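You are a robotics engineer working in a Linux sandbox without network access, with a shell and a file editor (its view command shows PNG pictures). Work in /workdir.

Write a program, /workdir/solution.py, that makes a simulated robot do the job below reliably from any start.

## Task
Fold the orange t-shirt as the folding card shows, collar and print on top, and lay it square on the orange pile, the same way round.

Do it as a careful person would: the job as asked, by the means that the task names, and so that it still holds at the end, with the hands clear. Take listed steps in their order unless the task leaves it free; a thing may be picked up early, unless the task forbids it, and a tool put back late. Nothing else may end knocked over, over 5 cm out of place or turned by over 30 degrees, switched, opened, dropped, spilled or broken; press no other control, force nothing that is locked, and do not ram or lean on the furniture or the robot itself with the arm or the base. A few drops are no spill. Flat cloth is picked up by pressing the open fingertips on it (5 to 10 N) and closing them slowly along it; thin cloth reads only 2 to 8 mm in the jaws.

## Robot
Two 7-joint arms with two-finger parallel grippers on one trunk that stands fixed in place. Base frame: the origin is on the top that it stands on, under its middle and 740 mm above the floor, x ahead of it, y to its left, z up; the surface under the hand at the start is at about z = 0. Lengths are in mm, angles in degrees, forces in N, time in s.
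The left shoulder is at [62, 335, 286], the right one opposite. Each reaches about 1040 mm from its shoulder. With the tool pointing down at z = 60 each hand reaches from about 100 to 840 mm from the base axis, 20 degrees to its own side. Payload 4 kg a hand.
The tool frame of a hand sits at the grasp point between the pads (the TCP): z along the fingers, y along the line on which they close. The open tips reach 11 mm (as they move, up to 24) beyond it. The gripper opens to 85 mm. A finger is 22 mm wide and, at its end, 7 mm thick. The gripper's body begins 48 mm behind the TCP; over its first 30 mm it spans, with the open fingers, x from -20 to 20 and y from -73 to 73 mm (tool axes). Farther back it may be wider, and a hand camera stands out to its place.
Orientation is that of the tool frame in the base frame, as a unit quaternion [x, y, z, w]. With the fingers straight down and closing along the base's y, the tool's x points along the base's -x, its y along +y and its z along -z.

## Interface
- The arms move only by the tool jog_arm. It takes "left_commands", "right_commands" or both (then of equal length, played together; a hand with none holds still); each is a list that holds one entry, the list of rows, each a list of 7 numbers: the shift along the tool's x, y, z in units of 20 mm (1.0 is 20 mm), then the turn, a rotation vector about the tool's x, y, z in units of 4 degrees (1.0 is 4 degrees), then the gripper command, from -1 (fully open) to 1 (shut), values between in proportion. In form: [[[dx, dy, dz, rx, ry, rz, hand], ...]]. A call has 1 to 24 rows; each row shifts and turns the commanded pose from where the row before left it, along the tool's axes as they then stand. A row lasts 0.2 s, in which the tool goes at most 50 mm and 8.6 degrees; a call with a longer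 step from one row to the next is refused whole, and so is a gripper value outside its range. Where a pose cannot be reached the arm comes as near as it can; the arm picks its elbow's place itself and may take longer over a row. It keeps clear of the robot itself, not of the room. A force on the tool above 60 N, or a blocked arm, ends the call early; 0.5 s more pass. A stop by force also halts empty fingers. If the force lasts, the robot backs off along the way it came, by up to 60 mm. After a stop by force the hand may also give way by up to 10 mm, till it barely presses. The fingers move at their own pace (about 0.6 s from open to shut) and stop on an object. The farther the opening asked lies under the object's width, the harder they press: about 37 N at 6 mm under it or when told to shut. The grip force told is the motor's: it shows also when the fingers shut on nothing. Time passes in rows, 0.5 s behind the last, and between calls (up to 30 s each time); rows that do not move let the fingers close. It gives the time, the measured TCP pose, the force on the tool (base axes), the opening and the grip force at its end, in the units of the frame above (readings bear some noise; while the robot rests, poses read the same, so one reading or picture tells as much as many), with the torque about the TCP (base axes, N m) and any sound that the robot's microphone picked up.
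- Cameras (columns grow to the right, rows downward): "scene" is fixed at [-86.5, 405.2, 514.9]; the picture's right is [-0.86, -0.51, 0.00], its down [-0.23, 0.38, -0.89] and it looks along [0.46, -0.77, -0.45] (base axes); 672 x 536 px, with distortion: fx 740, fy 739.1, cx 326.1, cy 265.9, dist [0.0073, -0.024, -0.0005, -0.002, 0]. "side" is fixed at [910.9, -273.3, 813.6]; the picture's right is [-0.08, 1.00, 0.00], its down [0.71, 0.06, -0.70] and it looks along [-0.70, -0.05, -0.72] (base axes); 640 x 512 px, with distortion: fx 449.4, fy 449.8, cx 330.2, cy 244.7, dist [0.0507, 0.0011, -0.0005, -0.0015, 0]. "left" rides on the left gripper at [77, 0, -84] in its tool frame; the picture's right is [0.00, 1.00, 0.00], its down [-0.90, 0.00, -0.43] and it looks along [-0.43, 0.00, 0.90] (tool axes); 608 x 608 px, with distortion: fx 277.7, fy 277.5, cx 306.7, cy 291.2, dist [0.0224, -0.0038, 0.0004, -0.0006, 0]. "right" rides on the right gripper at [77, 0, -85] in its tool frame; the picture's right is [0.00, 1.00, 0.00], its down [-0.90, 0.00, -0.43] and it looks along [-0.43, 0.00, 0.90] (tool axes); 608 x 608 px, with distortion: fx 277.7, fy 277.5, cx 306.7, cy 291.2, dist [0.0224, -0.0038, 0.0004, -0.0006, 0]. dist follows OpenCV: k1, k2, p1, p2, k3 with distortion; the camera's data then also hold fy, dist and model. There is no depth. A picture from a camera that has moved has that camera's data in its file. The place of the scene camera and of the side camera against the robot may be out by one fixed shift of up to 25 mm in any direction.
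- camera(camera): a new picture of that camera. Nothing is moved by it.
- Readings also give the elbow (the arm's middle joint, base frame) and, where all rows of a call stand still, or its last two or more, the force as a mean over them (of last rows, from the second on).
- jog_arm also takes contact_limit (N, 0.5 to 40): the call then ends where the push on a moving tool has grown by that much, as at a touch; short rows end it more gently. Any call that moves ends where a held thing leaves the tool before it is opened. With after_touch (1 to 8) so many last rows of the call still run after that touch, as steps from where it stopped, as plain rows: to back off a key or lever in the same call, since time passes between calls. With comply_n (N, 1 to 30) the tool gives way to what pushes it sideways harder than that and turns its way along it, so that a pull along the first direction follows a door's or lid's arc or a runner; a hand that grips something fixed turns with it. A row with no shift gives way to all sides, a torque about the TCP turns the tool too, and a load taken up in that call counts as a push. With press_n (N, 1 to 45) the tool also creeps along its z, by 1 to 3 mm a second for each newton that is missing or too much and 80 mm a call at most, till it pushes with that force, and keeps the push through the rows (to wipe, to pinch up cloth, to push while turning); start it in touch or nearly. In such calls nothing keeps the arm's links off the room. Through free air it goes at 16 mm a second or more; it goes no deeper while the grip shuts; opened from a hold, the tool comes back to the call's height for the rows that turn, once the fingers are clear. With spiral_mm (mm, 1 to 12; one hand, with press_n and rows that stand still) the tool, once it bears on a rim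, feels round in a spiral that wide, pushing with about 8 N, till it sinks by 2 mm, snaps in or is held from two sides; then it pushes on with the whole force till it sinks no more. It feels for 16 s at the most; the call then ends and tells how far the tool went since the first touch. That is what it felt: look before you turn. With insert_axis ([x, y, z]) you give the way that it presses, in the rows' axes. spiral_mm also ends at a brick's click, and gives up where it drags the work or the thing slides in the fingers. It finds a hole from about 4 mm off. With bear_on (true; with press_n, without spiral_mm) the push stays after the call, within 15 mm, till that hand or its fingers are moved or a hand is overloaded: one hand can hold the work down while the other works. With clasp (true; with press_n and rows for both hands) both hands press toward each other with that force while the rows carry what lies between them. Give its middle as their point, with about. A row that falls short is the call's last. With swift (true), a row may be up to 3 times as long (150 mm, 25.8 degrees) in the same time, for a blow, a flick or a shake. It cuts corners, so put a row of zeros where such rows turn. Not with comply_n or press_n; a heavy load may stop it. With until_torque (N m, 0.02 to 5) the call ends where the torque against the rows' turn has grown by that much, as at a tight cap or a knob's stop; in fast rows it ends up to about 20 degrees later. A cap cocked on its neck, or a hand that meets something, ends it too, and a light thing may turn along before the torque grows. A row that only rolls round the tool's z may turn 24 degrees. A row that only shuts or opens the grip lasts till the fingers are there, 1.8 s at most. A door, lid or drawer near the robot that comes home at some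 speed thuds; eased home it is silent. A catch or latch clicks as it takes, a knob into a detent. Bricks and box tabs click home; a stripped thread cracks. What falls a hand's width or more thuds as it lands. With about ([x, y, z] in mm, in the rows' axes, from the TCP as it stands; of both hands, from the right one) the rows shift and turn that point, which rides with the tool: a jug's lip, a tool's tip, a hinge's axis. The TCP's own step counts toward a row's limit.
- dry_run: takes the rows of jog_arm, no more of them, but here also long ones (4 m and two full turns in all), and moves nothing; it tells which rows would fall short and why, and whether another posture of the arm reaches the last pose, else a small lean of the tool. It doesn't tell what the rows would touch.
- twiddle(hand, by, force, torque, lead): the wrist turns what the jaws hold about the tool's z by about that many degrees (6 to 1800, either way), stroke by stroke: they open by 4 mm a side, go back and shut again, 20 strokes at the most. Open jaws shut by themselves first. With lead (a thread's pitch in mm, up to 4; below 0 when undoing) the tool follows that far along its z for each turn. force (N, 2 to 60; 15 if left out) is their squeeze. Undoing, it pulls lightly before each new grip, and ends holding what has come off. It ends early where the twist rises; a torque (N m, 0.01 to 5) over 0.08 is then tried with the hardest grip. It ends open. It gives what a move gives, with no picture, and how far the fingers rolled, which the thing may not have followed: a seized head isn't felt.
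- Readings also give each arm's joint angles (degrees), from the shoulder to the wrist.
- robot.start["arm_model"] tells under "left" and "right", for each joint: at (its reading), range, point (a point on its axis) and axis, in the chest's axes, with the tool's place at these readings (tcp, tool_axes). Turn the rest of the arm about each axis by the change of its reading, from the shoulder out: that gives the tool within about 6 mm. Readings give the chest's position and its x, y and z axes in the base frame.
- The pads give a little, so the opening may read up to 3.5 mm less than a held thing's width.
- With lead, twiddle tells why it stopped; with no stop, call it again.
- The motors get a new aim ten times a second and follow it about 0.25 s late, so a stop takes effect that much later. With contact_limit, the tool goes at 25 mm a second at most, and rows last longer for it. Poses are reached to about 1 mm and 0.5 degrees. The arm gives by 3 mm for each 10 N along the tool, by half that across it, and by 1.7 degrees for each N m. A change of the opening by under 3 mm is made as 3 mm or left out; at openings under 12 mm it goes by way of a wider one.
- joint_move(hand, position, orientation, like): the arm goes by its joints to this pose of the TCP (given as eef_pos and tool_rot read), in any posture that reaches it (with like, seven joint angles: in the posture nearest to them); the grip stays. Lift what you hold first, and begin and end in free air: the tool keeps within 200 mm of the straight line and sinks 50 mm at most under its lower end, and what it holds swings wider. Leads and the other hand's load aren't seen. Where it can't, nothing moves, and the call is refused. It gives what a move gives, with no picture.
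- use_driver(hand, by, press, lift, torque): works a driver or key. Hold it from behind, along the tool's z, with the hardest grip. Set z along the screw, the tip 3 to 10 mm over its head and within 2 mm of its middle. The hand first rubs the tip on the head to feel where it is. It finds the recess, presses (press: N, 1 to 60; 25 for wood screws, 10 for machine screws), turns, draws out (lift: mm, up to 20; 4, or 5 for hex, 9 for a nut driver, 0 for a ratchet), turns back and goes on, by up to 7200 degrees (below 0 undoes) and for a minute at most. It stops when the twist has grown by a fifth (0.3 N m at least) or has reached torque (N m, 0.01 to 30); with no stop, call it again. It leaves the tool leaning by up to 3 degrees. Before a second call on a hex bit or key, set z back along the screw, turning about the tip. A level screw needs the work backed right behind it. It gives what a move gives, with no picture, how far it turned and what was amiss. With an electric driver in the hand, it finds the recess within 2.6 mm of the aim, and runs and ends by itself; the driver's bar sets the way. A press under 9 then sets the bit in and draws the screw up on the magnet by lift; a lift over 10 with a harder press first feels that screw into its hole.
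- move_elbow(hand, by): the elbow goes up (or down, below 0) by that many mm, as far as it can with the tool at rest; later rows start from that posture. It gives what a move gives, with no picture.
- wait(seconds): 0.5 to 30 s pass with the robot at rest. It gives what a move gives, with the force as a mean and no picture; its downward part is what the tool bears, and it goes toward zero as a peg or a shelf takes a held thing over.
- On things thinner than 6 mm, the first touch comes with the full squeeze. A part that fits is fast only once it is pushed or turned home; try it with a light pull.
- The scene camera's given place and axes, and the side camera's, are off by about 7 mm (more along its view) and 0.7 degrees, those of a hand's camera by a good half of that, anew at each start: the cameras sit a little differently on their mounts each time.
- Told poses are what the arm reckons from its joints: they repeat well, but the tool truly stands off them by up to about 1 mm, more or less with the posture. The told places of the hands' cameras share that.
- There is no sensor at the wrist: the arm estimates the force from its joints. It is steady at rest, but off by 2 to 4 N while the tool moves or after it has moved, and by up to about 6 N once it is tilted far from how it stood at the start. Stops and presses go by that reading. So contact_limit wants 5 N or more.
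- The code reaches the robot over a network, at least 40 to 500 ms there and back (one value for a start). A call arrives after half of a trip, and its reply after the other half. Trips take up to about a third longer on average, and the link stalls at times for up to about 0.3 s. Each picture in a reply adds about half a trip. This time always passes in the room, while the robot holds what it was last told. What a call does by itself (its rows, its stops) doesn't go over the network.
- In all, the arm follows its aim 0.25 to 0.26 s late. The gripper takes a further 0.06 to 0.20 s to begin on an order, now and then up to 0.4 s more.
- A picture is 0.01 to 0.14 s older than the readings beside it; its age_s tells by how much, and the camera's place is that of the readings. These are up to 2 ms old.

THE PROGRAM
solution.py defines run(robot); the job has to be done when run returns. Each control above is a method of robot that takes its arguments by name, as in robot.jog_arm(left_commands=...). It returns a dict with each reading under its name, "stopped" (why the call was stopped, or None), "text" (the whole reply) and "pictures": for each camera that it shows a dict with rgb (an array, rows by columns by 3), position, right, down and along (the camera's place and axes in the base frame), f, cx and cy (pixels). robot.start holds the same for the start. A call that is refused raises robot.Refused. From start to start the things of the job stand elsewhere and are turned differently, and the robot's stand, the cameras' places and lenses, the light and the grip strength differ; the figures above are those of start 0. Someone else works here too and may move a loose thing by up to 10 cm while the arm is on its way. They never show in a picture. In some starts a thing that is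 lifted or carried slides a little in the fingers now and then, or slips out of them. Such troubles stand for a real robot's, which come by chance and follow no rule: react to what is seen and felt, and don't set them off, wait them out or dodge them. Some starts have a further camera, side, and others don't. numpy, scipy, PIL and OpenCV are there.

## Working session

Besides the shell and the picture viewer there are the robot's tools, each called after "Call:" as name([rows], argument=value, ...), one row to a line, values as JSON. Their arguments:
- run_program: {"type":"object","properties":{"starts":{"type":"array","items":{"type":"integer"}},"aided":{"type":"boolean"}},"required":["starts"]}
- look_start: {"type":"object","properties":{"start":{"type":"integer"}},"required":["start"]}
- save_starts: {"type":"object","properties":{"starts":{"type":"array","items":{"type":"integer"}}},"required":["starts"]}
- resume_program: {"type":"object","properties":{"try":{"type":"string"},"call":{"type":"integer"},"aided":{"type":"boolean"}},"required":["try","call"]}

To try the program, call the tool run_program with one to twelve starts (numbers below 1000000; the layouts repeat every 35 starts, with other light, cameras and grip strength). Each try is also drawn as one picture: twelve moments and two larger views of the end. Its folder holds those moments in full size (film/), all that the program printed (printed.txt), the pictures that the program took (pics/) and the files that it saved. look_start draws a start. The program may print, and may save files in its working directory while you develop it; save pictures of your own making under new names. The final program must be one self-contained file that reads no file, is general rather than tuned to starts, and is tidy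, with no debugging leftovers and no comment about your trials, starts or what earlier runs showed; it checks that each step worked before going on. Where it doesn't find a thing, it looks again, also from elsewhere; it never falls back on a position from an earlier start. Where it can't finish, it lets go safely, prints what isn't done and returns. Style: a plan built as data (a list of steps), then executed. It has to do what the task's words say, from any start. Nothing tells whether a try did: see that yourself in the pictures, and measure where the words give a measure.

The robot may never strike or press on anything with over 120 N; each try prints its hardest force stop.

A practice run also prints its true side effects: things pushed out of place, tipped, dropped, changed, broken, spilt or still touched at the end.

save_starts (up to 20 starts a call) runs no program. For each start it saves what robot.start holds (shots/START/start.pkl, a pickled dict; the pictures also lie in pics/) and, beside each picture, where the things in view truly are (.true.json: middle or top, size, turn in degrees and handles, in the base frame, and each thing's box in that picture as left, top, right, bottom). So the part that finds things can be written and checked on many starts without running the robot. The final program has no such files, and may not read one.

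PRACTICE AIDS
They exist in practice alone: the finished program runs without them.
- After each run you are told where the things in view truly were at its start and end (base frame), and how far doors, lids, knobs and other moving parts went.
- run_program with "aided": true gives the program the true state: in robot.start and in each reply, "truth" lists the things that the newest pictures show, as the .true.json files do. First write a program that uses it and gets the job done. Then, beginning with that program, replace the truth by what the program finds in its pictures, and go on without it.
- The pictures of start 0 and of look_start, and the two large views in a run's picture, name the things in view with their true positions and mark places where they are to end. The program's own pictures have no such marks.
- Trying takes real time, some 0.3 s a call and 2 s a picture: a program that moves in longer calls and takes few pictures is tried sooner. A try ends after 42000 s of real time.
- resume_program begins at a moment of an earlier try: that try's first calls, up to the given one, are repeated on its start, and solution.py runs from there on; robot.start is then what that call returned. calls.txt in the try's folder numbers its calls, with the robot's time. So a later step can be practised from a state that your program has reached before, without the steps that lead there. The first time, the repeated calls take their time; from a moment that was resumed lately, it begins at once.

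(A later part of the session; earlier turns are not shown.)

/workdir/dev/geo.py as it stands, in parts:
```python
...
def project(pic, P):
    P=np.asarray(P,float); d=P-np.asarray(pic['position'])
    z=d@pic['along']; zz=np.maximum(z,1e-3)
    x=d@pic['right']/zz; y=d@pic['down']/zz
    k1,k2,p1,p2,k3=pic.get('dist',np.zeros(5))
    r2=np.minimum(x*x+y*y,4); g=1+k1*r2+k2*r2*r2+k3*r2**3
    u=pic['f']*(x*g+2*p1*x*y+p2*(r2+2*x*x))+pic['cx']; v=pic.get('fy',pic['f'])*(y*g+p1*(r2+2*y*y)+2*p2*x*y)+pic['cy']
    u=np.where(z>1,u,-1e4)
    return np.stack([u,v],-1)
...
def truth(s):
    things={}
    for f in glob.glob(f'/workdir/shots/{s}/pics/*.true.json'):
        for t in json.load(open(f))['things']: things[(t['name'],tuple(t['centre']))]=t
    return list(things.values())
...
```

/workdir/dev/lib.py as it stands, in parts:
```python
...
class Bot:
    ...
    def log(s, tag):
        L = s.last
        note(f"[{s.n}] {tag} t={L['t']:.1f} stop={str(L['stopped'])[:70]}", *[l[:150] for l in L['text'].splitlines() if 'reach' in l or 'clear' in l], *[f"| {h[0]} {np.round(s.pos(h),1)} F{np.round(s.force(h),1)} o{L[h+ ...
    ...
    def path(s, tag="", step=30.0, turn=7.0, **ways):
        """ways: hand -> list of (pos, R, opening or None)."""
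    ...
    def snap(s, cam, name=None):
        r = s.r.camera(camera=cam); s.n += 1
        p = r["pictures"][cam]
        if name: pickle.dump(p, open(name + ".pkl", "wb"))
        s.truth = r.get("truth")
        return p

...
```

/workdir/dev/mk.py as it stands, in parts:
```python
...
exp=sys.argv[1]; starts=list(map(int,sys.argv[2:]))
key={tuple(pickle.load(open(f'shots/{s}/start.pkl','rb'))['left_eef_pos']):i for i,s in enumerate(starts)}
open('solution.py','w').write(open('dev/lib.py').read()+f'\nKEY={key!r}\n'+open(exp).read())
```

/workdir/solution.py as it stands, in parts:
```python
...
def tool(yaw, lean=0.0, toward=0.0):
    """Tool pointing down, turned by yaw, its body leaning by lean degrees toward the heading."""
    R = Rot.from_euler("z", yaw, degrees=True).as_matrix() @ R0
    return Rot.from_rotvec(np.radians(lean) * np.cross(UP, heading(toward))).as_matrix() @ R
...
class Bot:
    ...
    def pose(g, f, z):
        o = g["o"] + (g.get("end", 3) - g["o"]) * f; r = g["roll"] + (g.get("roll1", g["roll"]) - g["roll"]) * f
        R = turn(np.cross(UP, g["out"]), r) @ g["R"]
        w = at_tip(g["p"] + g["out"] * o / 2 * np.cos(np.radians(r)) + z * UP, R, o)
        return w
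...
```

View /workdir/view/a.png

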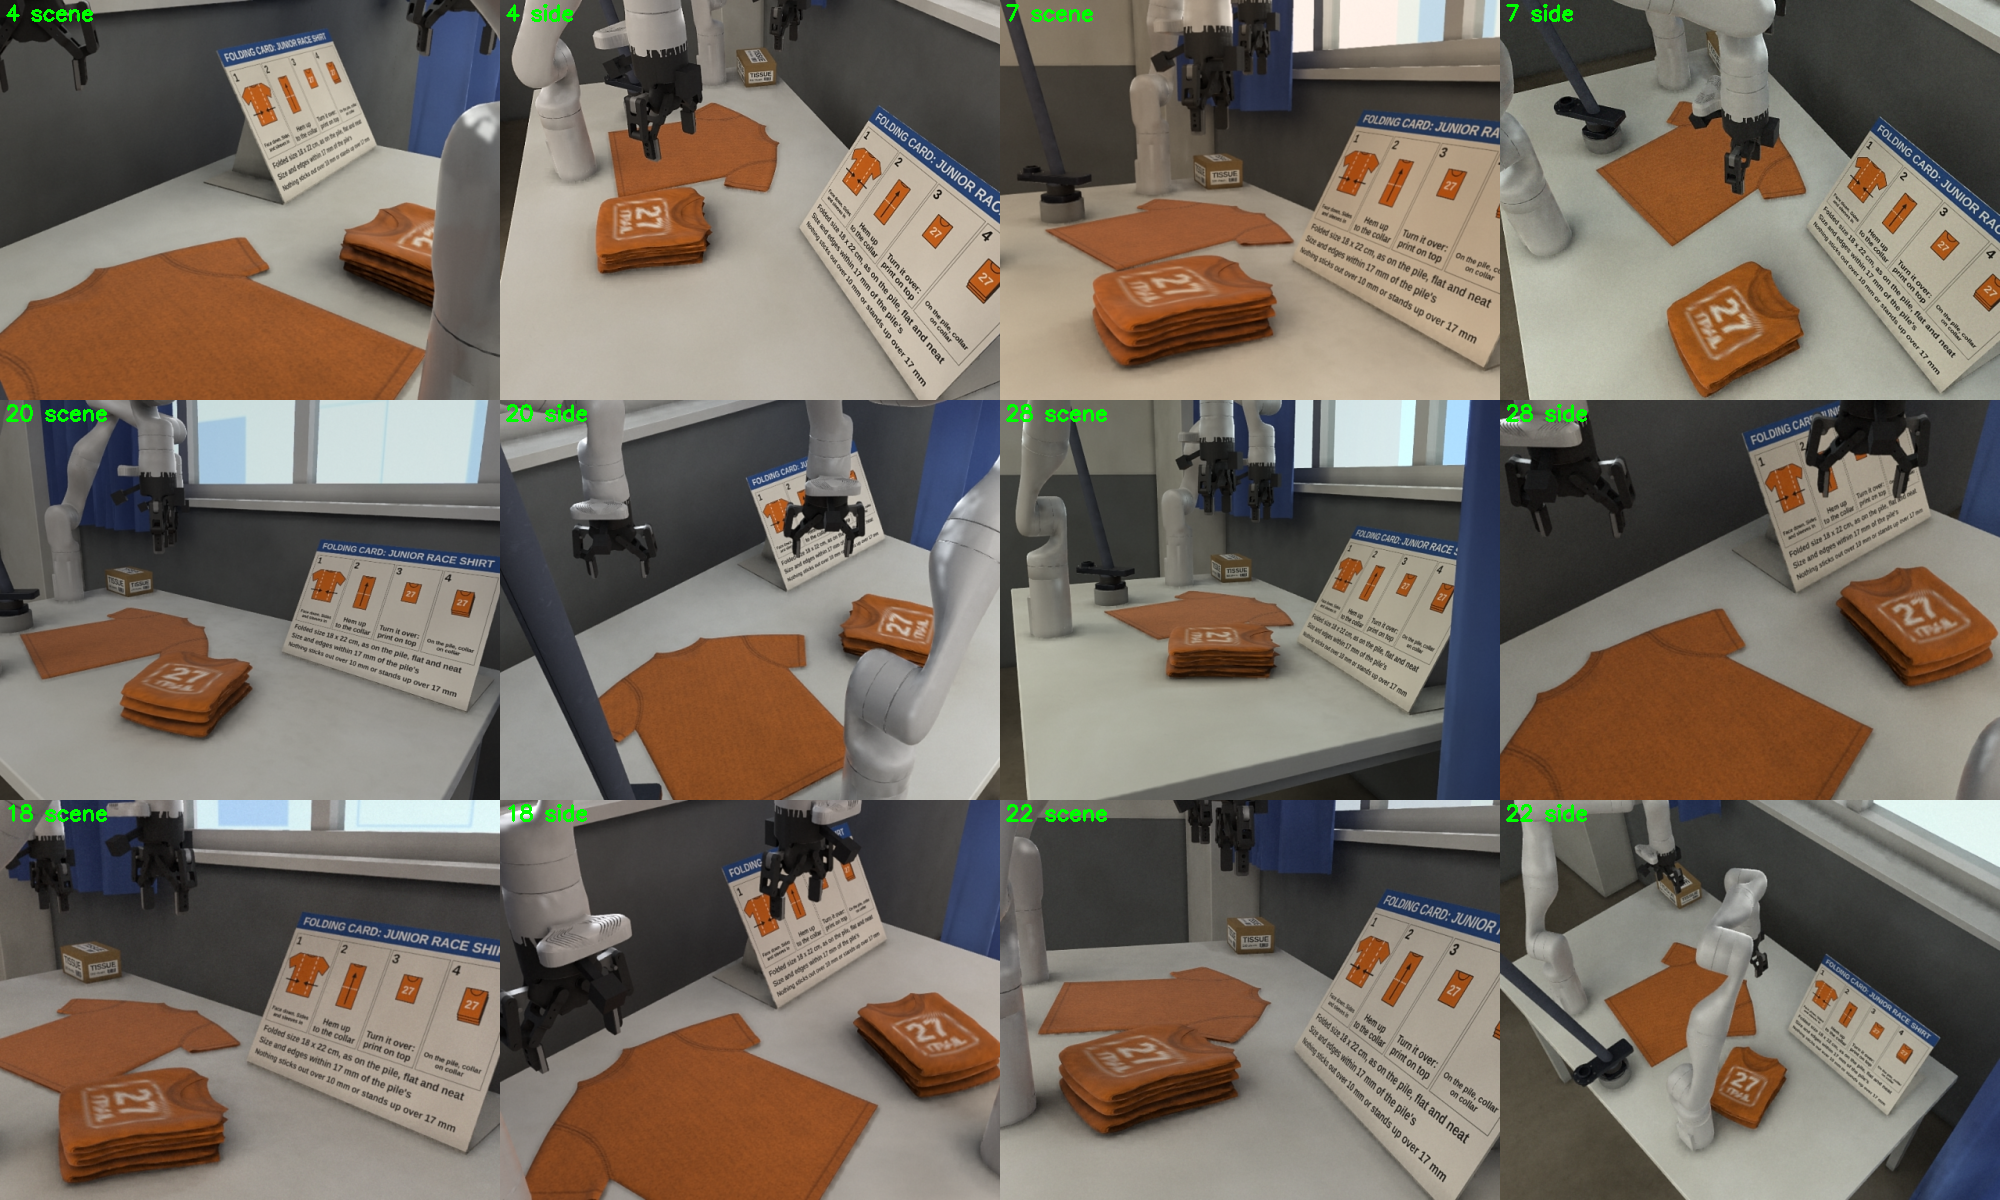

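```bash
cd /workdir; cat > dev/room.py <<'E'
import sys; sys.path.insert(0,'dev')
from geo import *
import os
starts=sorted(int(s) for s in os.listdir('shots'))
xs=np.arange(-400,160,5.); ys=np.arange(-100,101,5.); zs=np.arange(0,900,5.)
G=np.stack(np.meshgrid(xs,ys,zs,indexing='ij'),-1)
n=np.zeros(G.shape[:3]); k=np.zeros(G.shape[:3])
for s in starts:
    d=pickle.load(open(f'shots/{s}/start.pkl','rb'))
    for c,p in d['pictures'].items():
        if c not in('side','scene'): continue
        uv=project(p,G); H,W=p['rgb'].shape[:2]
        ok=(uv[...,0]>0)&(uv[...,0]<W-1)&(uv[...,1]>0)&(uv[...,1]<H-1)
        im=cv2.GaussianBlur(p['rgb'],(0,0),1).astype(float); ref=np.percentile(im.mean(2),85)
        dark=(im.mean(2)<0.45*ref)&(im[...,2]>0.95*im[...,0])
        u=uv[ok].astype(int); n[ok]+=1; k[ok]+=dark[u[:,1],u[:,0]]
f=np.where(n>=4,k/np.maximum(n,1),0)
a=f.max(1).T[::-1]; b=f.max(0).T[::-1]; c=f[:,:,:30].max(2)
im=np.hstack([a,b]); im=cv2.resize((np.clip(im,0,1)**2*255).astype(np.uint8),None,fx=5,fy=5,interpolation=cv2.INTER_NEAREST); im=cv2.cvtColor(im,cv2.COLOR_GRAY2BGR)
for x in range(-400,160,100): cv2.line(im,(x+400,0),(x+400,900),(0,160,0),1); cv2.putText(im,str(x),(x+402,15),0,0.5,(0,255,0))
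for z in range(0,900,100): cv2.line(im,(0,900-z),(800,900-z),(0,160,0),1); cv2.putText(im,str(z),(2,897-z),0,0.5,(0,255,0))
cv2.line(im,(660,0),(660,900),(0,160,0),1)
cv2.imwrite('view/a.png',im)
E
python3 dev/room.py
cat > dev/wall.py <<'E'
import sys; sys.path.insert(0,'dev')
from geo import *
W={}
for s in range(35):
    T=truth(s); sh=[t for t in T if 'neck' in t][0]
    oc=np.array(sh['own_corners']); hem=(oc[0]+oc[1])/2; v=np.array(sh['neck'])-hem; yaw=np.degrees(np.arctan2(v[1],v[0]))
    d=pickle.load(open(f'shots/{s}/start.pkl','rb')); out=[]
    for c,p in d['pictures'].items():
        im=p['rgb'].astype(np.float32); g=im.min(2); H,Wd=g.shape
        best=(0,0,0,0)
        for th in np.arange(-12,13,1.0)+(0 if yaw<20 else 45):
            n=np.array([np.cos(np.radians(th)),np.sin(np.radians(th)),0]); t=np.array([-n[1],n[0],0]); o=np.array(sh['neck'])*[1,1,0]
            D=np.arange(-20,400,4.); S=np.arange(-300,400,10.)
            P=o+D[:,None,None]*n+S[None,:,None]*t
            uv=project(p,P); ok=(uv[...,0]>0)&(uv[...,0]<Wd-1)&(uv[...,1]>0)&(uv[...,1]<H-1)
            val=np.where(ok,cv2.remap(g,uv[...,0].astype(np.float32),uv[...,1].astype(np.float32),1),np.nan)
            e=np.nan_to_num(np.clip((val[:-3]-val[3:])/(val[:-3]+5),0,0.5)).sum(1)
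            i=e.argmax()
            if e[i]>best[0]: best=(e[i],th,D[i]+6,o@n+D[i]+6)
        out.append((round(float(best[0]),1),c,int(best[1]),int(best[2]),int(best[3])))
    out.sort(reverse=True); W[s]=(out[0][2],out[0][4]); print(s,int(yaw),out[:3])
pickle.dump(W,open('dev/walls.pkl','wb'))
E
python3 dev/wall.py
```

```text
0 -13 [(30.0, 'left', 1, 214, 725), (25.7, 'right', 0, 206, 719), (15.5, 'scene', -2, 218, 734)]
1 5 [(28.4, 'scene', 1, 190, 776), (28.0, 'left', -1, 186, 771), (26.9, 'right', 0, 166, 752)]
2 -7 [(33.6, 'left', 0, 150, 715), (32.3, 'side', -1, 162, 728), (26.6, 'right', 0, 150, 715)]
3 38 [(31.5, 'left', 44, 114, 577), (27.8, 'side', 44, 118, 581), (10.5, 'scene', 45, 158, 616)]
4 45 [(29.5, 'side', 44, 198, 531), (29.5, 'left', 45, 186, 514), (14.5, 'scene', 44, 202, 535)]
5 52 [(28.8, 'scene', 47, 170, 499), (26.5, 'left', 44, 182, 522), (23.0, 'side', 45, 206, 543)]
6 42 [(30.4, 'side', 44, 206, 536), (29.4, 'left', 45, 182, 507), (25.1, 'scene', 46, 158, 479)]
7 61 [(32.0, 'left', 45, 154, 568), (27.1, 'side', 44, 166, 582), (25.8, 'scene', 45, 174, 588)]
8 -11 [(28.9, 'side', 0, 126, 705), (27.0, 'left', -1, 142, 722), (24.1, 'right', 0, 134, 713)]
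9 -2 [(30.9, 'left', 0, 146, 781), (27.7, 'right', 0, 138, 773), (27.0, 'side', 0, 130, 765)]
10 46 [(32.9, 'left', 45, 94, 564), (24.8, 'scene', 45, 106, 576), (22.8, 'side', 44, 106, 580)]
11 55 [(28.0, 'left', 44, 174, 569), (26.4, 'scene', 44, 190, 585), (14.3, 'side', 44, 190, 585)]
12 3 [(25.3, 'scene', 0, 166, 759), (25.2, 'left', -2, 178, 769), (20.5, 'right', 0, 178, 771)]
13 11 [(27.8, 'left', 0, 222, 773), (23.5, 'right', 1, 218, 770), (18.7, 'scene', 0, 258, 809)]
14 43 [(33.5, 'left', 44, 126, 574), (28.2, 'side', 46, 138, 577), (27.5, 'scene', 44, 150, 598)]
15 -7 [(29.9, 'left', 0, 182, 763), (27.3, 'right', 0, 186, 767), (21.1, 'scene', 0, 170, 751)]
16 7 [(31.3, 'left', -1, 142, 773), (28.1, 'right', 1, 142, 770), (27.0, 'side', -1, 138, 769)]
17 7 [(27.6, 'side', 0, 170, 719), (26.7, 'left', -1, 158, 705), (25.6, 'right', -1, 174, 721)]
18 9 [(27.5, 'left', 0, 118, 778), (27.0, 'scene', -1, 154, 814), (24.7, 'right', 0, 102, 762)]
19 2 [(27.0, 'side', -1, 198, 771), (27.0, 'left', 0, 190, 766), (25.9, 'right', 0, 186, 762)]
20 29 [(33.5, 'left', 46, 218, 563), (28.7, 'scene', 45, 242, 594), (27.0, 'side', 45, 226, 578)]
21 52 [(30.0, 'left', 45, 158, 563), (28.6, 'scene', 45, 158, 563), (27.4, 'side', 44, 138, 547)]
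22 -7 [(30.0, 'left', 0, 218, 768), (26.9, 'right', 0, 210, 760), (18.1, 'side', 0, 214, 764)]
23 38 [(33.5, 'left', 45, 94, 567), (27.6, 'side', 43, 114, 594), (24.6, 'scene', 44, 78, 555)]
24 -1 [(31.5, 'scene', -1, 138, 767), (29.3, 'left', 0, 138, 769), (26.8, 'right', 0, 138, 769)]
25 36 [(34.5, 'left', 45, 82, 560), (22.4, 'side', 46, 98, 572), (18.4, 'scene', 40, 106, 605)]
26 -8 [(35.0, 'left', 0, 178, 712), (24.5, 'scene', -1, 230, 765), (24.2, 'side', 1, 194, 725)]
27 47 [(29.7, 'side', 45, 126, 582), (27.0, 'left', 44, 106, 566), (8.0, 'right', 45, 118, 574)]
28 57 [(27.0, 'left', 45, 154, 571), (22.4, 'scene', 42, 194, 621), (17.0, 'side', 44, 170, 591)]
29 56 [(29.5, 'left', 45, 186, 565), (29.1, 'scene', 46, 198, 573), (23.1, 'side', 46, 186, 561)]
30 45 [(29.5, 'left', 45, 226, 567), (28.4, 'side', 45, 230, 571), (15.0, 'scene', 44, 254, 599)]
31 -8 [(31.1, 'left', -1, 182, 722), (29.0, 'right', 0, 178, 720), (20.5, 'side', -1, 202, 742)]
32 0 [(30.3, 'right', -1, 142, 762), (29.8, 'left', 0, 146, 766), (28.1, 'side', 0, 166, 786)]
33 -16 [(29.2, 'left', 0, 166, 779), (28.5, 'scene', -3, 158, 774), (28.5, 'right', 0, 158, 771)]
34 45 [(35.0, 'left', 45, 210, 570), (25.9, 'side', 44, 198, 562), (14.4, 'scene', 47, 238, 589)]
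```

View /workdir/view/a.png

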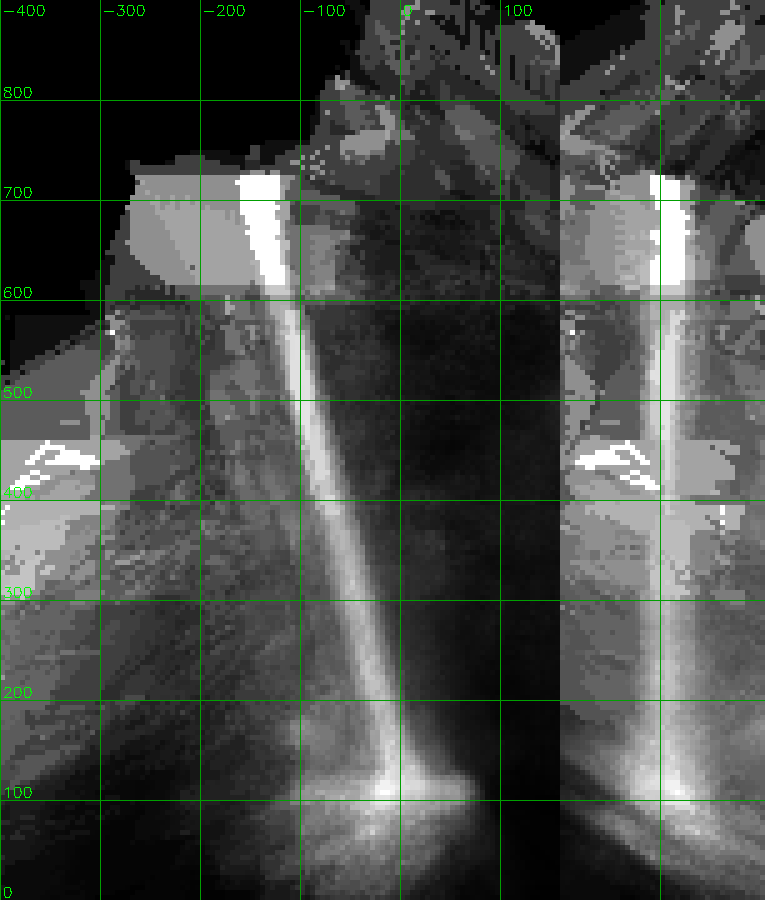

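```bash
cd /workdir; cat > dev/sill.py <<'E'
import sys; sys.path.insert(0,'dev')
from geo import *
W=pickle.load(open('dev/walls.pkl','rb'))
ns=np.arange(-200,200,2.); zs=np.arange(-20,600,2.); acc=np.zeros((len(ns),len(zs))); cnt=acc.copy()
ls=np.arange(-400,1100,6.); n2=np.arange(-250,100,6.); z2=np.arange(200,700,6.)
B=np.zeros((len(n2),len(ls),len(z2))); Bn=B.copy()
for s in range(35):
    th,off=W[s]; th=0 if th<20 else 45
    off=(715 if off<740 else 768) if th==0 else (512 if off<540 else 567)
    n=np.array([np.cos(np.radians(th)),np.sin(np.radians(th)),0]); t=np.array([-n[1],n[0],0])
    T=truth(s); card=[x for x in T if x['name'].startswith('foldin')]
    d=pickle.load(open(f'shots/{s}/start.pkl','rb'))
    for c,p in d['pictures'].items():
        if c not in('side','scene'): continue
        if np.array(p['position'])@n>off-100: continue
        g=np.log(cv2.GaussianBlur(p['rgb'].astype(np.float32).mean(2),(0,0),1)+20); H,Wd=g.shape
        S=np.arange(-500,400,20.)
        P=(off+ns)[:,None,None,None]*n+zs[None,:,None,None]*np.array([0,0,1.])+S[None,None,:,None]*t
        uv=project(p,P).reshape(len(ns),-1,2).astype(np.float32); ok=(uv[...,0]>0)&(uv[...,0]<Wd-1)&(uv[...,1]>0)&(uv[...,1]<H-1)
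        val=np.where(ok,cv2.remap(g,uv[...,0],uv[...,1],1),np.nan).reshape(len(ns),len(zs),-1)
        gr=np.gradient(val,axis=1); k=np.isfinite(gr).sum(2)
        e=np.abs(np.nansum(gr,2))/np.maximum(k,1); acc+=np.where(k>8,e,0); cnt+=k>8
f=(acc/(cnt+4)).T[::-1]; im=cv2.resize(np.clip(f/f.max()*255,0,255).astype(np.uint8),None,fx=3,fy=3,interpolation=0); im=cv2.applyColorMap(im,cv2.COLORMAP_INFERNO)
for x in range(-200,200,50): X=int((x+200)*1.5); cv2.line(im,(X,0),(X,930),(0,120,0),1); cv2.putText(im,str(x),(X+2,15),0,0.5,(0,255,0))
for z in range(0,600,50): Z=int((600-z)*1.5); cv2.line(im,(0,Z),(600,Z),(0,120,0),1); cv2.putText(im,str(z),(2,Z-3),0,0.5,(0,255,0))
a=cv2.imread('shots/25/pics/000_left.png'); b=cv2.imread('shots/20/pics/000_scene.png')
r=np.zeros((930,672,3),np.uint8); r[:390,:608]=a[:390,:608]; r[390:390+b.shape[0],:b.shape[1]]=b[:540,:672]
cv2.imwrite('view/a.png',np.hstack([im,r]))
E
python3 dev/sill.py 2>&1 | tail -3
```

```text
(no output)
```

View /workdir/view/a.png

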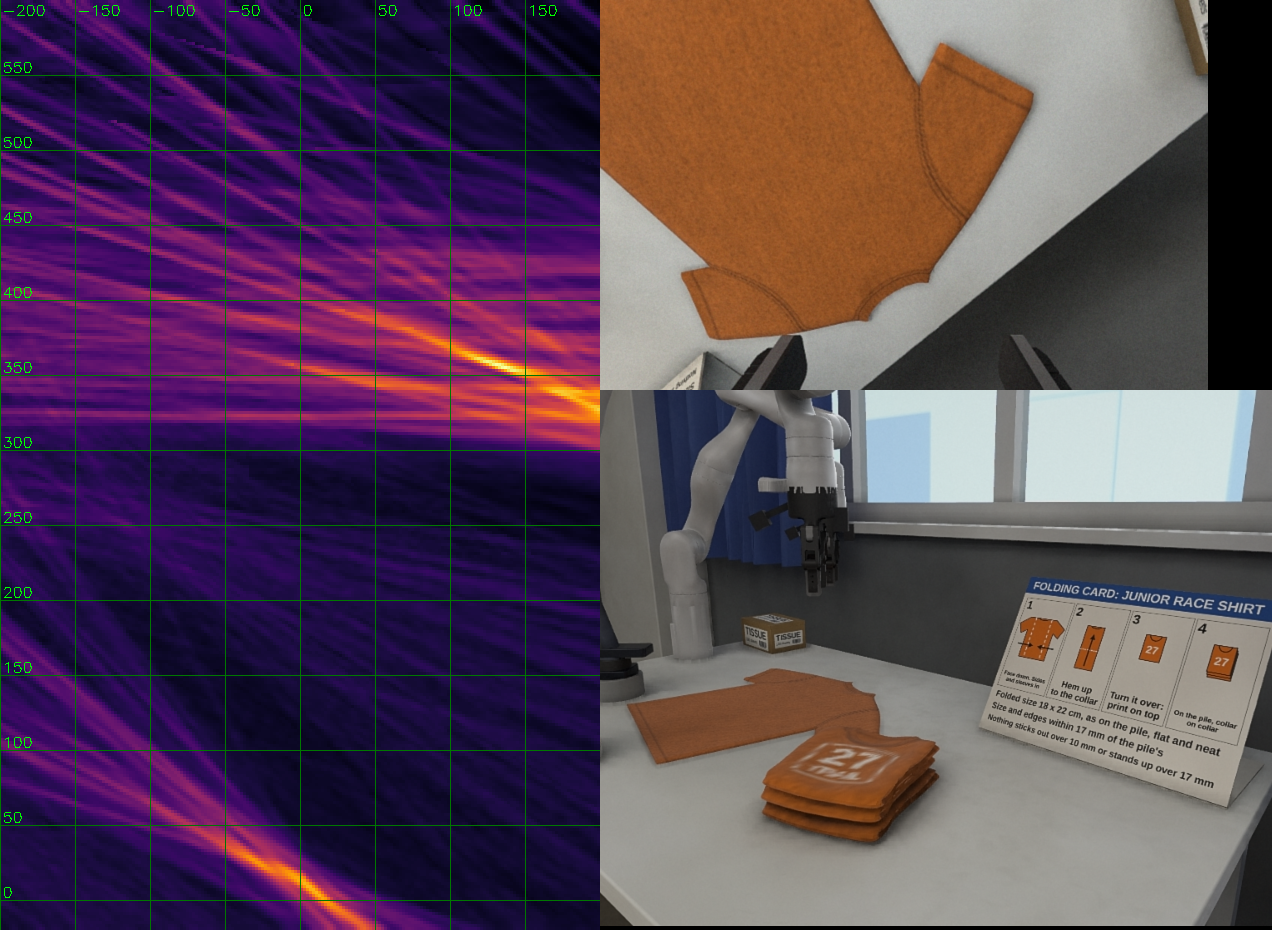

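```bash
cd /workdir; sed -i 's/ns=np.arange(-200,200,2.)/ns=np.arange(-100,700,2.)/; s/for x in range(-200,200,50): X=int((x+200)\*1.5)/for x in range(-100,700,50): X=int((x+100)*1.5)/; s/(600,Z)/(1200,Z)/' dev/sill.py; sed -i '$d' dev/sill.py; echo "cv2.imwrite('view/a.png',im)" >> dev/sill.py; python3 dev/sill.py 2>&1 | tail -3; python3 - <<'E'
import pickle,numpy as np,os
W=pickle.load(open('dev/walls.pkl','rb'))
o=[]
for s in sorted(map(int,os.listdir('shots'))):
    th,off=W[s%35]; n=np.array([np.cos(np.radians(th)),np.sin(np.radians(th)),0])
    d=pickle.load(open(f'shots/{s}/start.pkl','rb'))
    for c in('scene','side'):
        if c in d['pictures']: p=np.array(d['pictures'][c]['position']); o.append((int(p@n-off),int(p[2]),s,c))
print(sorted(o)[-10:])
E
```

```text
[(-605, 820, 33, 'side'), (-597, 380, 22, 'scene'), (-584, 518, 19, 'scene'), (-579, 507, 6, 'scene'), (-565, 501, 15, 'scene'), (-560, 643, 4, 'side'), (-548, 644, 34, 'side'), (-537, 365, 31, 'scene'), (174, 794, 394, 'side'), (180, 813, 0, 'side')]
```

View /workdir/view/a.png

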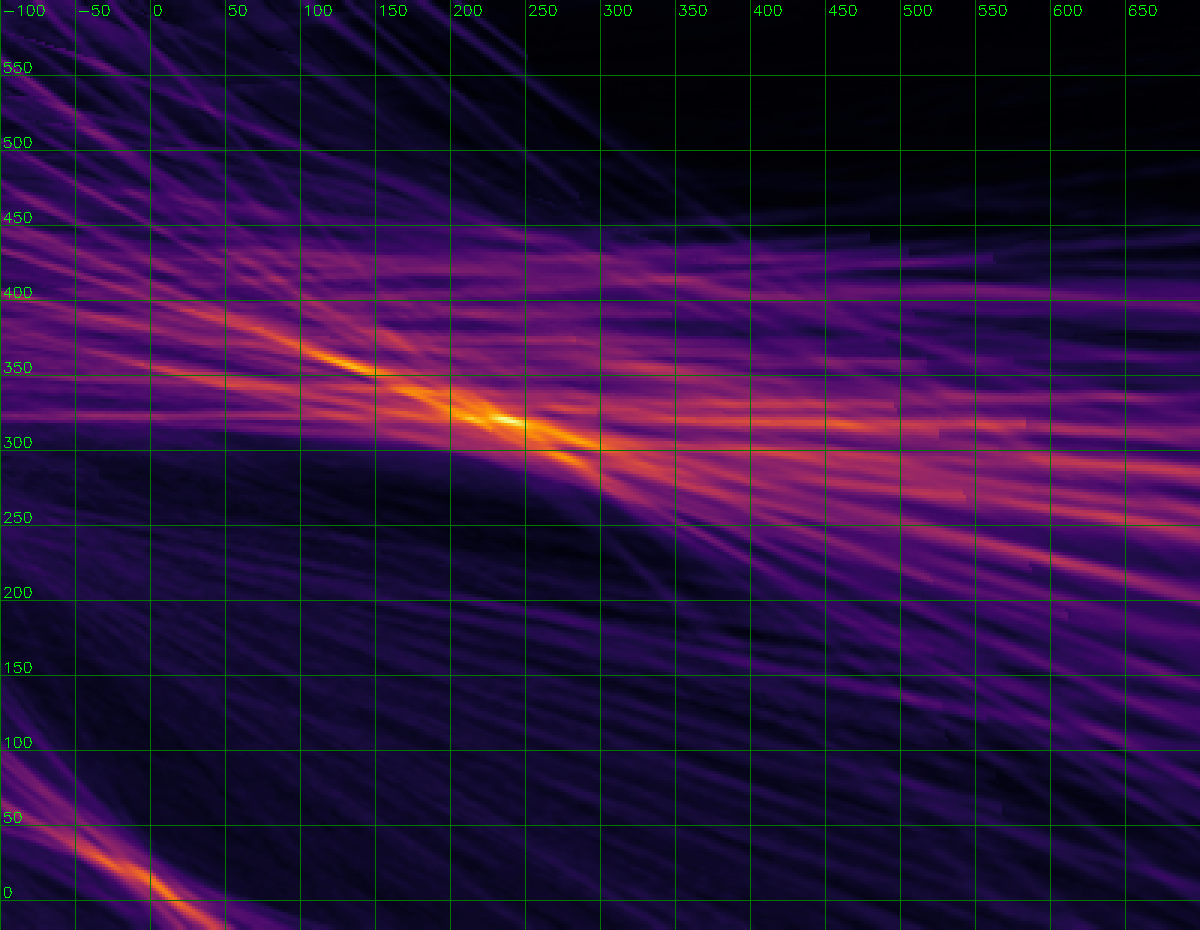

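```bash
mkdir -p /workdir/src; cd /workdir; cat > src/a_geometry.py <<'E'
import itertools
from dataclasses import dataclass, replace

import cv2
import numpy as np
from scipy import ndimage
from scipy.optimize import least_squares
from scipy.spatial import cKDTree
from scipy.spatial.transform import Rotation

HANDS = ("left", "right")
UP = np.array([0.0, 0.0, 1.0])


class Trouble(Exception):
    """A step could not be done."""


# ---------------------------------------------------------------- geometry

def unit(v):
    return np.asarray(v, float) / np.linalg.norm(v)


def heading(degrees):
    return np.array([np.cos(np.radians(degrees)), np.sin(np.radians(degrees)), 0.0])


def bearing(v):
    return float(np.degrees(np.arctan2(v[1], v[0])))


def wrap(degrees):
    return (degrees + 180.0) % 360.0 - 180.0


def turn(axis, degrees):
    return Rotation.from_rotvec(np.radians(degrees) * unit(axis)).as_matrix()


def flat(p):
    return np.array([p[0], p[1], 0.0])


@dataclass
class Frame:
    """Axes on the table: u toward the collar, v to the left of that."""
    origin: np.ndarray
    yaw: float

    @property
    def u(self):
        return heading(self.yaw)

    @property
    def v(self):
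        return heading(self.yaw + 90)

    def at(self, u, v, z=0.0):
        return self.origin + u * self.u + v * self.v + z * UP

    def local(self, points):
        return (np.asarray(points) - self.origin) @ np.stack([self.u, self.v], 1)


@dataclass
class Pose:
    """The tool's place and axes, and the opening of its jaws."""
    p: np.ndarray
    R: np.ndarray
    gap: float

    def raised(self, dz):
        return replace(self, p=self.p + dz * UP)


def finger_reach(gap):
    """How far the fingertips stand beyond the TCP at this opening."""
    return np.sqrt(57.15 ** 2 - (gap / 2 - 5.7) ** 2) - 32.85


def tips_at(point, R, gap):
    """The pose with the middle of the fingertips over the point and their lowest corner at its height."""
    low = 11 * abs(R[2, 0]) + (gap / 2 + 7) * abs(R[2, 1])
    return Pose(point + low * UP - finger_reach(gap) * R[:, 2], R, gap)


def upright(closing):
    """The tool's axes with the fingers straight down and closing along this line."""
    return np.stack([np.cross(closing, -UP), closing, -UP], 1)


def between(a, b, share):
    spin = Rotation.from_matrix(a.R.T @ b.R).as_rotvec()
    return Pose(a.p + share * (b.p - a.p), a.R @ Rotation.from_rotvec(share * spin).as_matrix(),
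                a.gap + share * (b.gap - a.gap))


def rows_needed(a, b, step=48.0):
    angle = np.degrees(Rotation.from_matrix(a.R.T @ b.R).magnitude())
    return max(1, int(np.ceil(np.linalg.norm(b.p - a.p) / step)), int(np.ceil(angle / 8.4)))
E
cat > src/b_arms.py <<'E'


# ---------------------------------------------------------------- the arms' shape and room

TOOL_BALLS = np.array([  # x, y, z in the tool's frame, radius
    [0, 0, -60, 30], [0, 0, -95, 40], [0, 0, -140, 42], [0, 0, -190, 42], [0, 0, -245, 42],
    [77, 0, -88, 24], [55, 22, -165, 30], [55, -22, -165, 30], [-38, 0, -112, 22]], float)
ARM_BALLS = [  # from joint, to joint, share of the way, radius
    (1, 3, 0.22, 52), (1, 3, 0.4, 50), (1, 3, 0.6, 50), (1, 3, 0.8, 52), (1, 3, 1.0, 68),
    (3, 5, 0.25, 50), (3, 5, 0.5, 44), (3, 5, 0.75, 44), (3, 5, 1.0, 54)]
FINGER_BALLS = [(4, 4, 13), (6, -20, 16), (28, -52, 20)]  # beyond the jaw's face, along the tool, radius
RADII = np.array([b[3] for b in ARM_BALLS] + list(TOOL_BALLS[:, 3]) + [b[2] for b in FINGER_BALLS] * 2)
ON_HAND = np.arange(len(RADII)) >= len(ARM_BALLS)
MAST_BALLS = np.array([[5 - 0.24 * k, 0, 120 + k, 22] for k in range(0, 900, 30)]
                      + [[x, 0, 108, 28] for x in (-70, -35, 0, 30, 55)] + [[-15, 0, 30, 55], [-15, 0, 70, 42]], float)


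def gaps(centres, radii, others, other_radii):
    """The least room between two sets of balls; leading axes are broadcast."""
    squares = ((centres ** 2).sum(-1)[..., :, None] + (others ** 2).sum(-1)[..., None, :]
               - 2 * centres @ np.swapaxes(others, -1, -2))
    return (np.sqrt(np.maximum(squares, 0)) - radii[:, None] - other_radii).min((-1, -2))


class Arm:
    """Kinematics of one arm, for many postures at a time."""

    def __init__(self, start, hand):
        model = start["arm_model"][hand]
        chest, origin = np.array(start["chest axes"]).T, np.array(start["chest position"])
        self.zero = np.array(model["at"], float)
        self.limits = np.array(model["range"], float)
        self.axes = np.array([unit(chest @ a) for a in model["axis"]])
        self.points = np.array(model["point"]) @ chest.T + origin
        self.tcp = chest @ model["tcp"] + origin
        self.tool = chest @ np.array(model["tool_axes"]).T
        foot, shoulder = self.points[0], self.points[1]
        self.column = np.array([[*foot[:2], z, 50] for z in range(20, 260, 45)] + [[*foot[:2], shoulder[2], 68]])

    def chain(self, q):
        """Tool place and axes, joint axes and joint points of the postures q."""
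        R, t = np.broadcast_to(np.eye(3), (len(q), 3, 3)), np.zeros((len(q), 3))
        axes, points = [], []
        for axis, point, angle in zip(self.axes, self.points, np.radians(q - self.zero).T):
            axes.append(R @ axis)
            points.append(R @ point + t)
            K = np.cross(np.eye(3), axis)
            R = R @ (np.eye(3) + np.sin(angle)[:, None, None] * K + (1 - np.cos(angle))[:, None, None] * (K @ K))
            t = points[-1] - R @ point
        return R @ self.tcp + t, R @ self.tool, np.stack(axes, 1), np.stack(points, 1)

    def track(self, q, p, R, rounds):
        """Goes to the poses by the least joint motion, as the arm itself does. Also tells the miss."""
        for _ in range(rounds):
            at, axes_now, axes, points = self.chain(q)
            miss = np.hstack([(p - at) / 300, Rotation.from_matrix(R @ axes_now.transpose(0, 2, 1)).as_rotvec()])
            J = np.concatenate([np.cross(axes, at[:, None] - points) / 300, axes], 2)
            step = (J @ np.linalg.solve(J.transpose(0, 2, 1) @ J + 1e-4 * np.eye(6), miss[..., None]))[..., 0]
            q = q + np.degrees(step / np.maximum(1, np.abs(step).max(1, keepdims=True) / 0.5))
        return q, 300 * np.linalg.norm(miss, axis=1)

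    def postures(self, pose):
        """Elbow-up postures that reach the pose, with the elbow swung out or in by different amounts."""
        wrist = pose.p - 309 * pose.R[:, 2] - self.points[1]
        aim = bearing(wrist) * self.axes[0, 2]
        q = np.array([[aim + 0.6 * swing, 45, swing, 95, -0.6 * swing, 55, 0] for swing in range(-100, 81, 20)], float)
        axes_now = self.chain(q)[1]
        twist = np.arctan2(axes_now[:, :, 1] @ pose.R[:, 0], axes_now[:, :, 0] @ pose.R[:, 0])
        q[:, 6] = np.degrees(twist) * np.sign(self.axes[6] @ self.tool[:, 2])
        return q

    def slack(self, q):
        """Degrees to the nearest joint stop; a nearly straight elbow counts as one."""
        room = np.minimum(q - self.limits[:, 0], self.limits[:, 1] - q).min(-1)
        return np.minimum(room, (q[..., 3] - 20) / 2)

    def balls(self, q, gap):
        p, R, _, points = self.chain(q)
        links = np.stack([points[:, a] + s * (points[:, b] - points[:, a]) for a, b, s, _ in ARM_BALLS], 1)
        local = np.zeros((len(q), ON_HAND.sum(), 3))
        local[:, :len(TOOL_BALLS)] = TOOL_BALLS[:, :3]
        for k, (side, (out, along, _)) in enumerate(itertools.product((1, -1), FINGER_BALLS), len(TOOL_BALLS)):
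            local[:, k, 1], local[:, k, 2] = side * (out + gap * (0.3 if out > 20 else 0.5)), along
        return np.concatenate([links, p[:, None] + local @ R.transpose(0, 2, 1)], 1)
E
cat > dev/build.py <<'E'
import sys,glob
def source(extra=()):
    return ''.join(open(f).read() for f in sorted(glob.glob('/workdir/src/*.py')))+''.join(open(f).read() for f in extra)
if __name__=='__main__':
    open('/workdir/solution.py','w').write(source(sys.argv[1:]))
E
python3 - <<'E'
import sys; sys.path.insert(0,'dev')
from geo import *
import build; exec(build.source())
ims=[]
for s,c in ((20,'scene'),(28,'scene'),(0,'side'),(20,'side'),(18,'side'),(7,'side')):
    d=pickle.load(open(f'shots/{s}/start.pkl','rb')); p=d['pictures'][c]; im=p['rgb'][:,:,::-1].copy()
    B=[MAST_BALLS]
    for h in HANDS:
        a=Arm(d,h); B+=[a.column,np.c_[a.balls(np.array([d[h+'_joint angles']]),85)[0],RADII]]
    for b in np.vstack(B):
        z=(b[:3]-p['position'])@p['along']
        if z>50: cv2.circle(im,tuple(int(x) for x in project(p,b[:3])),int(p['f']*b[3]/z),(0,255,0),1)
    ims.append(cv2.resize(im,(660,528)))
cv2.imwrite('view/a.png',np.vstack([np.hstack(ims[:3]),np.hstack(ims[3:])]))
E
```

```text
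(no output)
```

View /workdir/view/a.png

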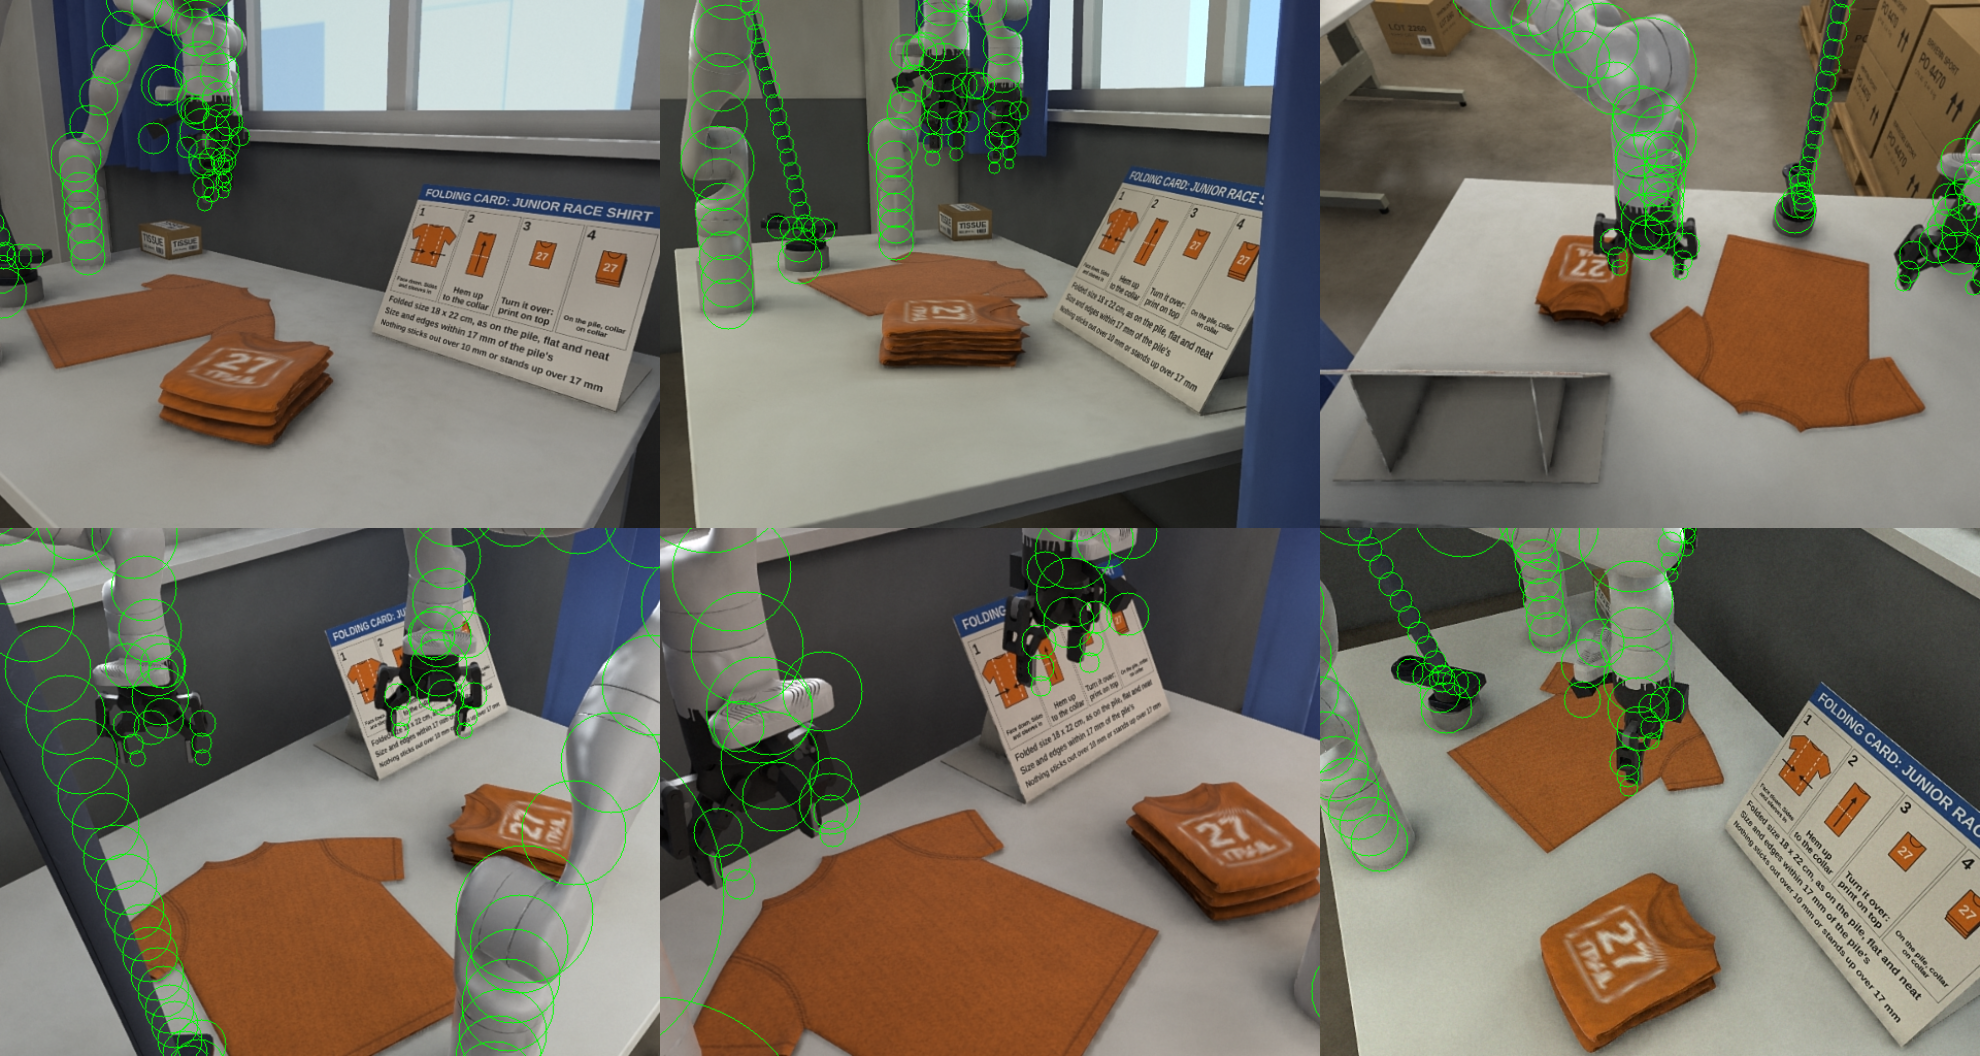

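```bash
cd /workdir; cat > dev/layouts.py <<'E'
import sys; sys.path.insert(0,'/workdir/dev')
from geo import *
import os
def layout(s):
    T=[]
    for k in sorted(map(int,os.listdir('/workdir/shots'))):
        if k%35==s%35: T+=truth(k)
    sh=[t for t in T if 'neck' in t][0]
    oc=np.array(sh['own_corners']); hem=(oc[0]+oc[1])/2; v=np.array(sh['neck'])-hem; hem[2]=0
    pile=sorted([t for t in T if t['name'].startswith('folded')],key=lambda t:-t['centre'][2])
    card=[t for t in T if t['name'].startswith('folding')]; box=[t for t in T if t['name'].startswith('tissue')]
    return dict(hem=hem,yaw=float(np.degrees(np.arctan2(v[1],v[0]))),pile=(np.array(pile[0]['centre'])*[1,1,0],pile[0]['yaw']+90) if pile else None,card=card[0] if card else None,box=box[0] if box else None)
OUT=np.array([(0,165),(258,164),(243,201),(330,255),(400,140),(441,52),(425,0)],float); OUT=np.vstack([OUT,(OUT*[1,-1])[-2::-1]])
if __name__=='__main__':
    ims=[]
    for s in range(35):
        L=layout(s); res=4.; im=np.full((290,290,3),255,np.uint8)
        px=lambda p:(int(130-(p[1])/res),int(255-(p[0])/res))
        def poly(c,yaw,pts,col):
            a=np.radians(yaw); e1=np.array([np.cos(a),np.sin(a)]); e2=np.array([-e1[1],e1[0]])
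            cv2.polylines(im,[np.array([px(np.array(c[:2])+i*e1+j*e2) for i,j in pts])],True,col,1)
        for y in (330,-330): cv2.circle(im,px((60,y)),int(243/res),(255,200,200),1); cv2.circle(im,px((60,y)),int(46/res),(255,0,0),1)
        cv2.circle(im,px((-10,0)),11,(0,0,0),1); poly(L['hem'],L['yaw'],OUT,(0,120,255))
        if L['pile']: poly(*L['pile'],[(114,94),(114,30),(90,0),(114,-30),(114,-94),(-114,-94),(-114,94)],(0,0,255))
        for t in (L['card'],L['box']):
            if t: poly(t['centre'],t['yaw'],[(i*t['size'][0]/2,j*t['size'][1]/2) for i,j in((1,1),(1,-1),(-1,-1),(-1,1))],(0,140,0))
        cv2.putText(im,str(s),(5,20),0,0.7,(0,128,0),2); cv2.rectangle(im,(0,0),(289,289),(200,200,200)); ims.append(im)
    cv2.imwrite('view/a.png',np.vstack([np.hstack(ims[i:i+7]) for i in range(0,35,7)]))
E
python3 dev/layouts.py; python3 -c "
import sys; sys.path.insert(0,'dev')
from layouts import *
print(layout(22)['card'])"
```

```text
{'name': 'folding card', 'centre': [599.0, -470.0, 133.0], 'size': [420.0, 193.0, 265.0], 'yaw': -91.0, 'tilt': 0, 'foot_top_z': [0.0, 265.0], 'box': [-12, 304, 11, 346]}
```

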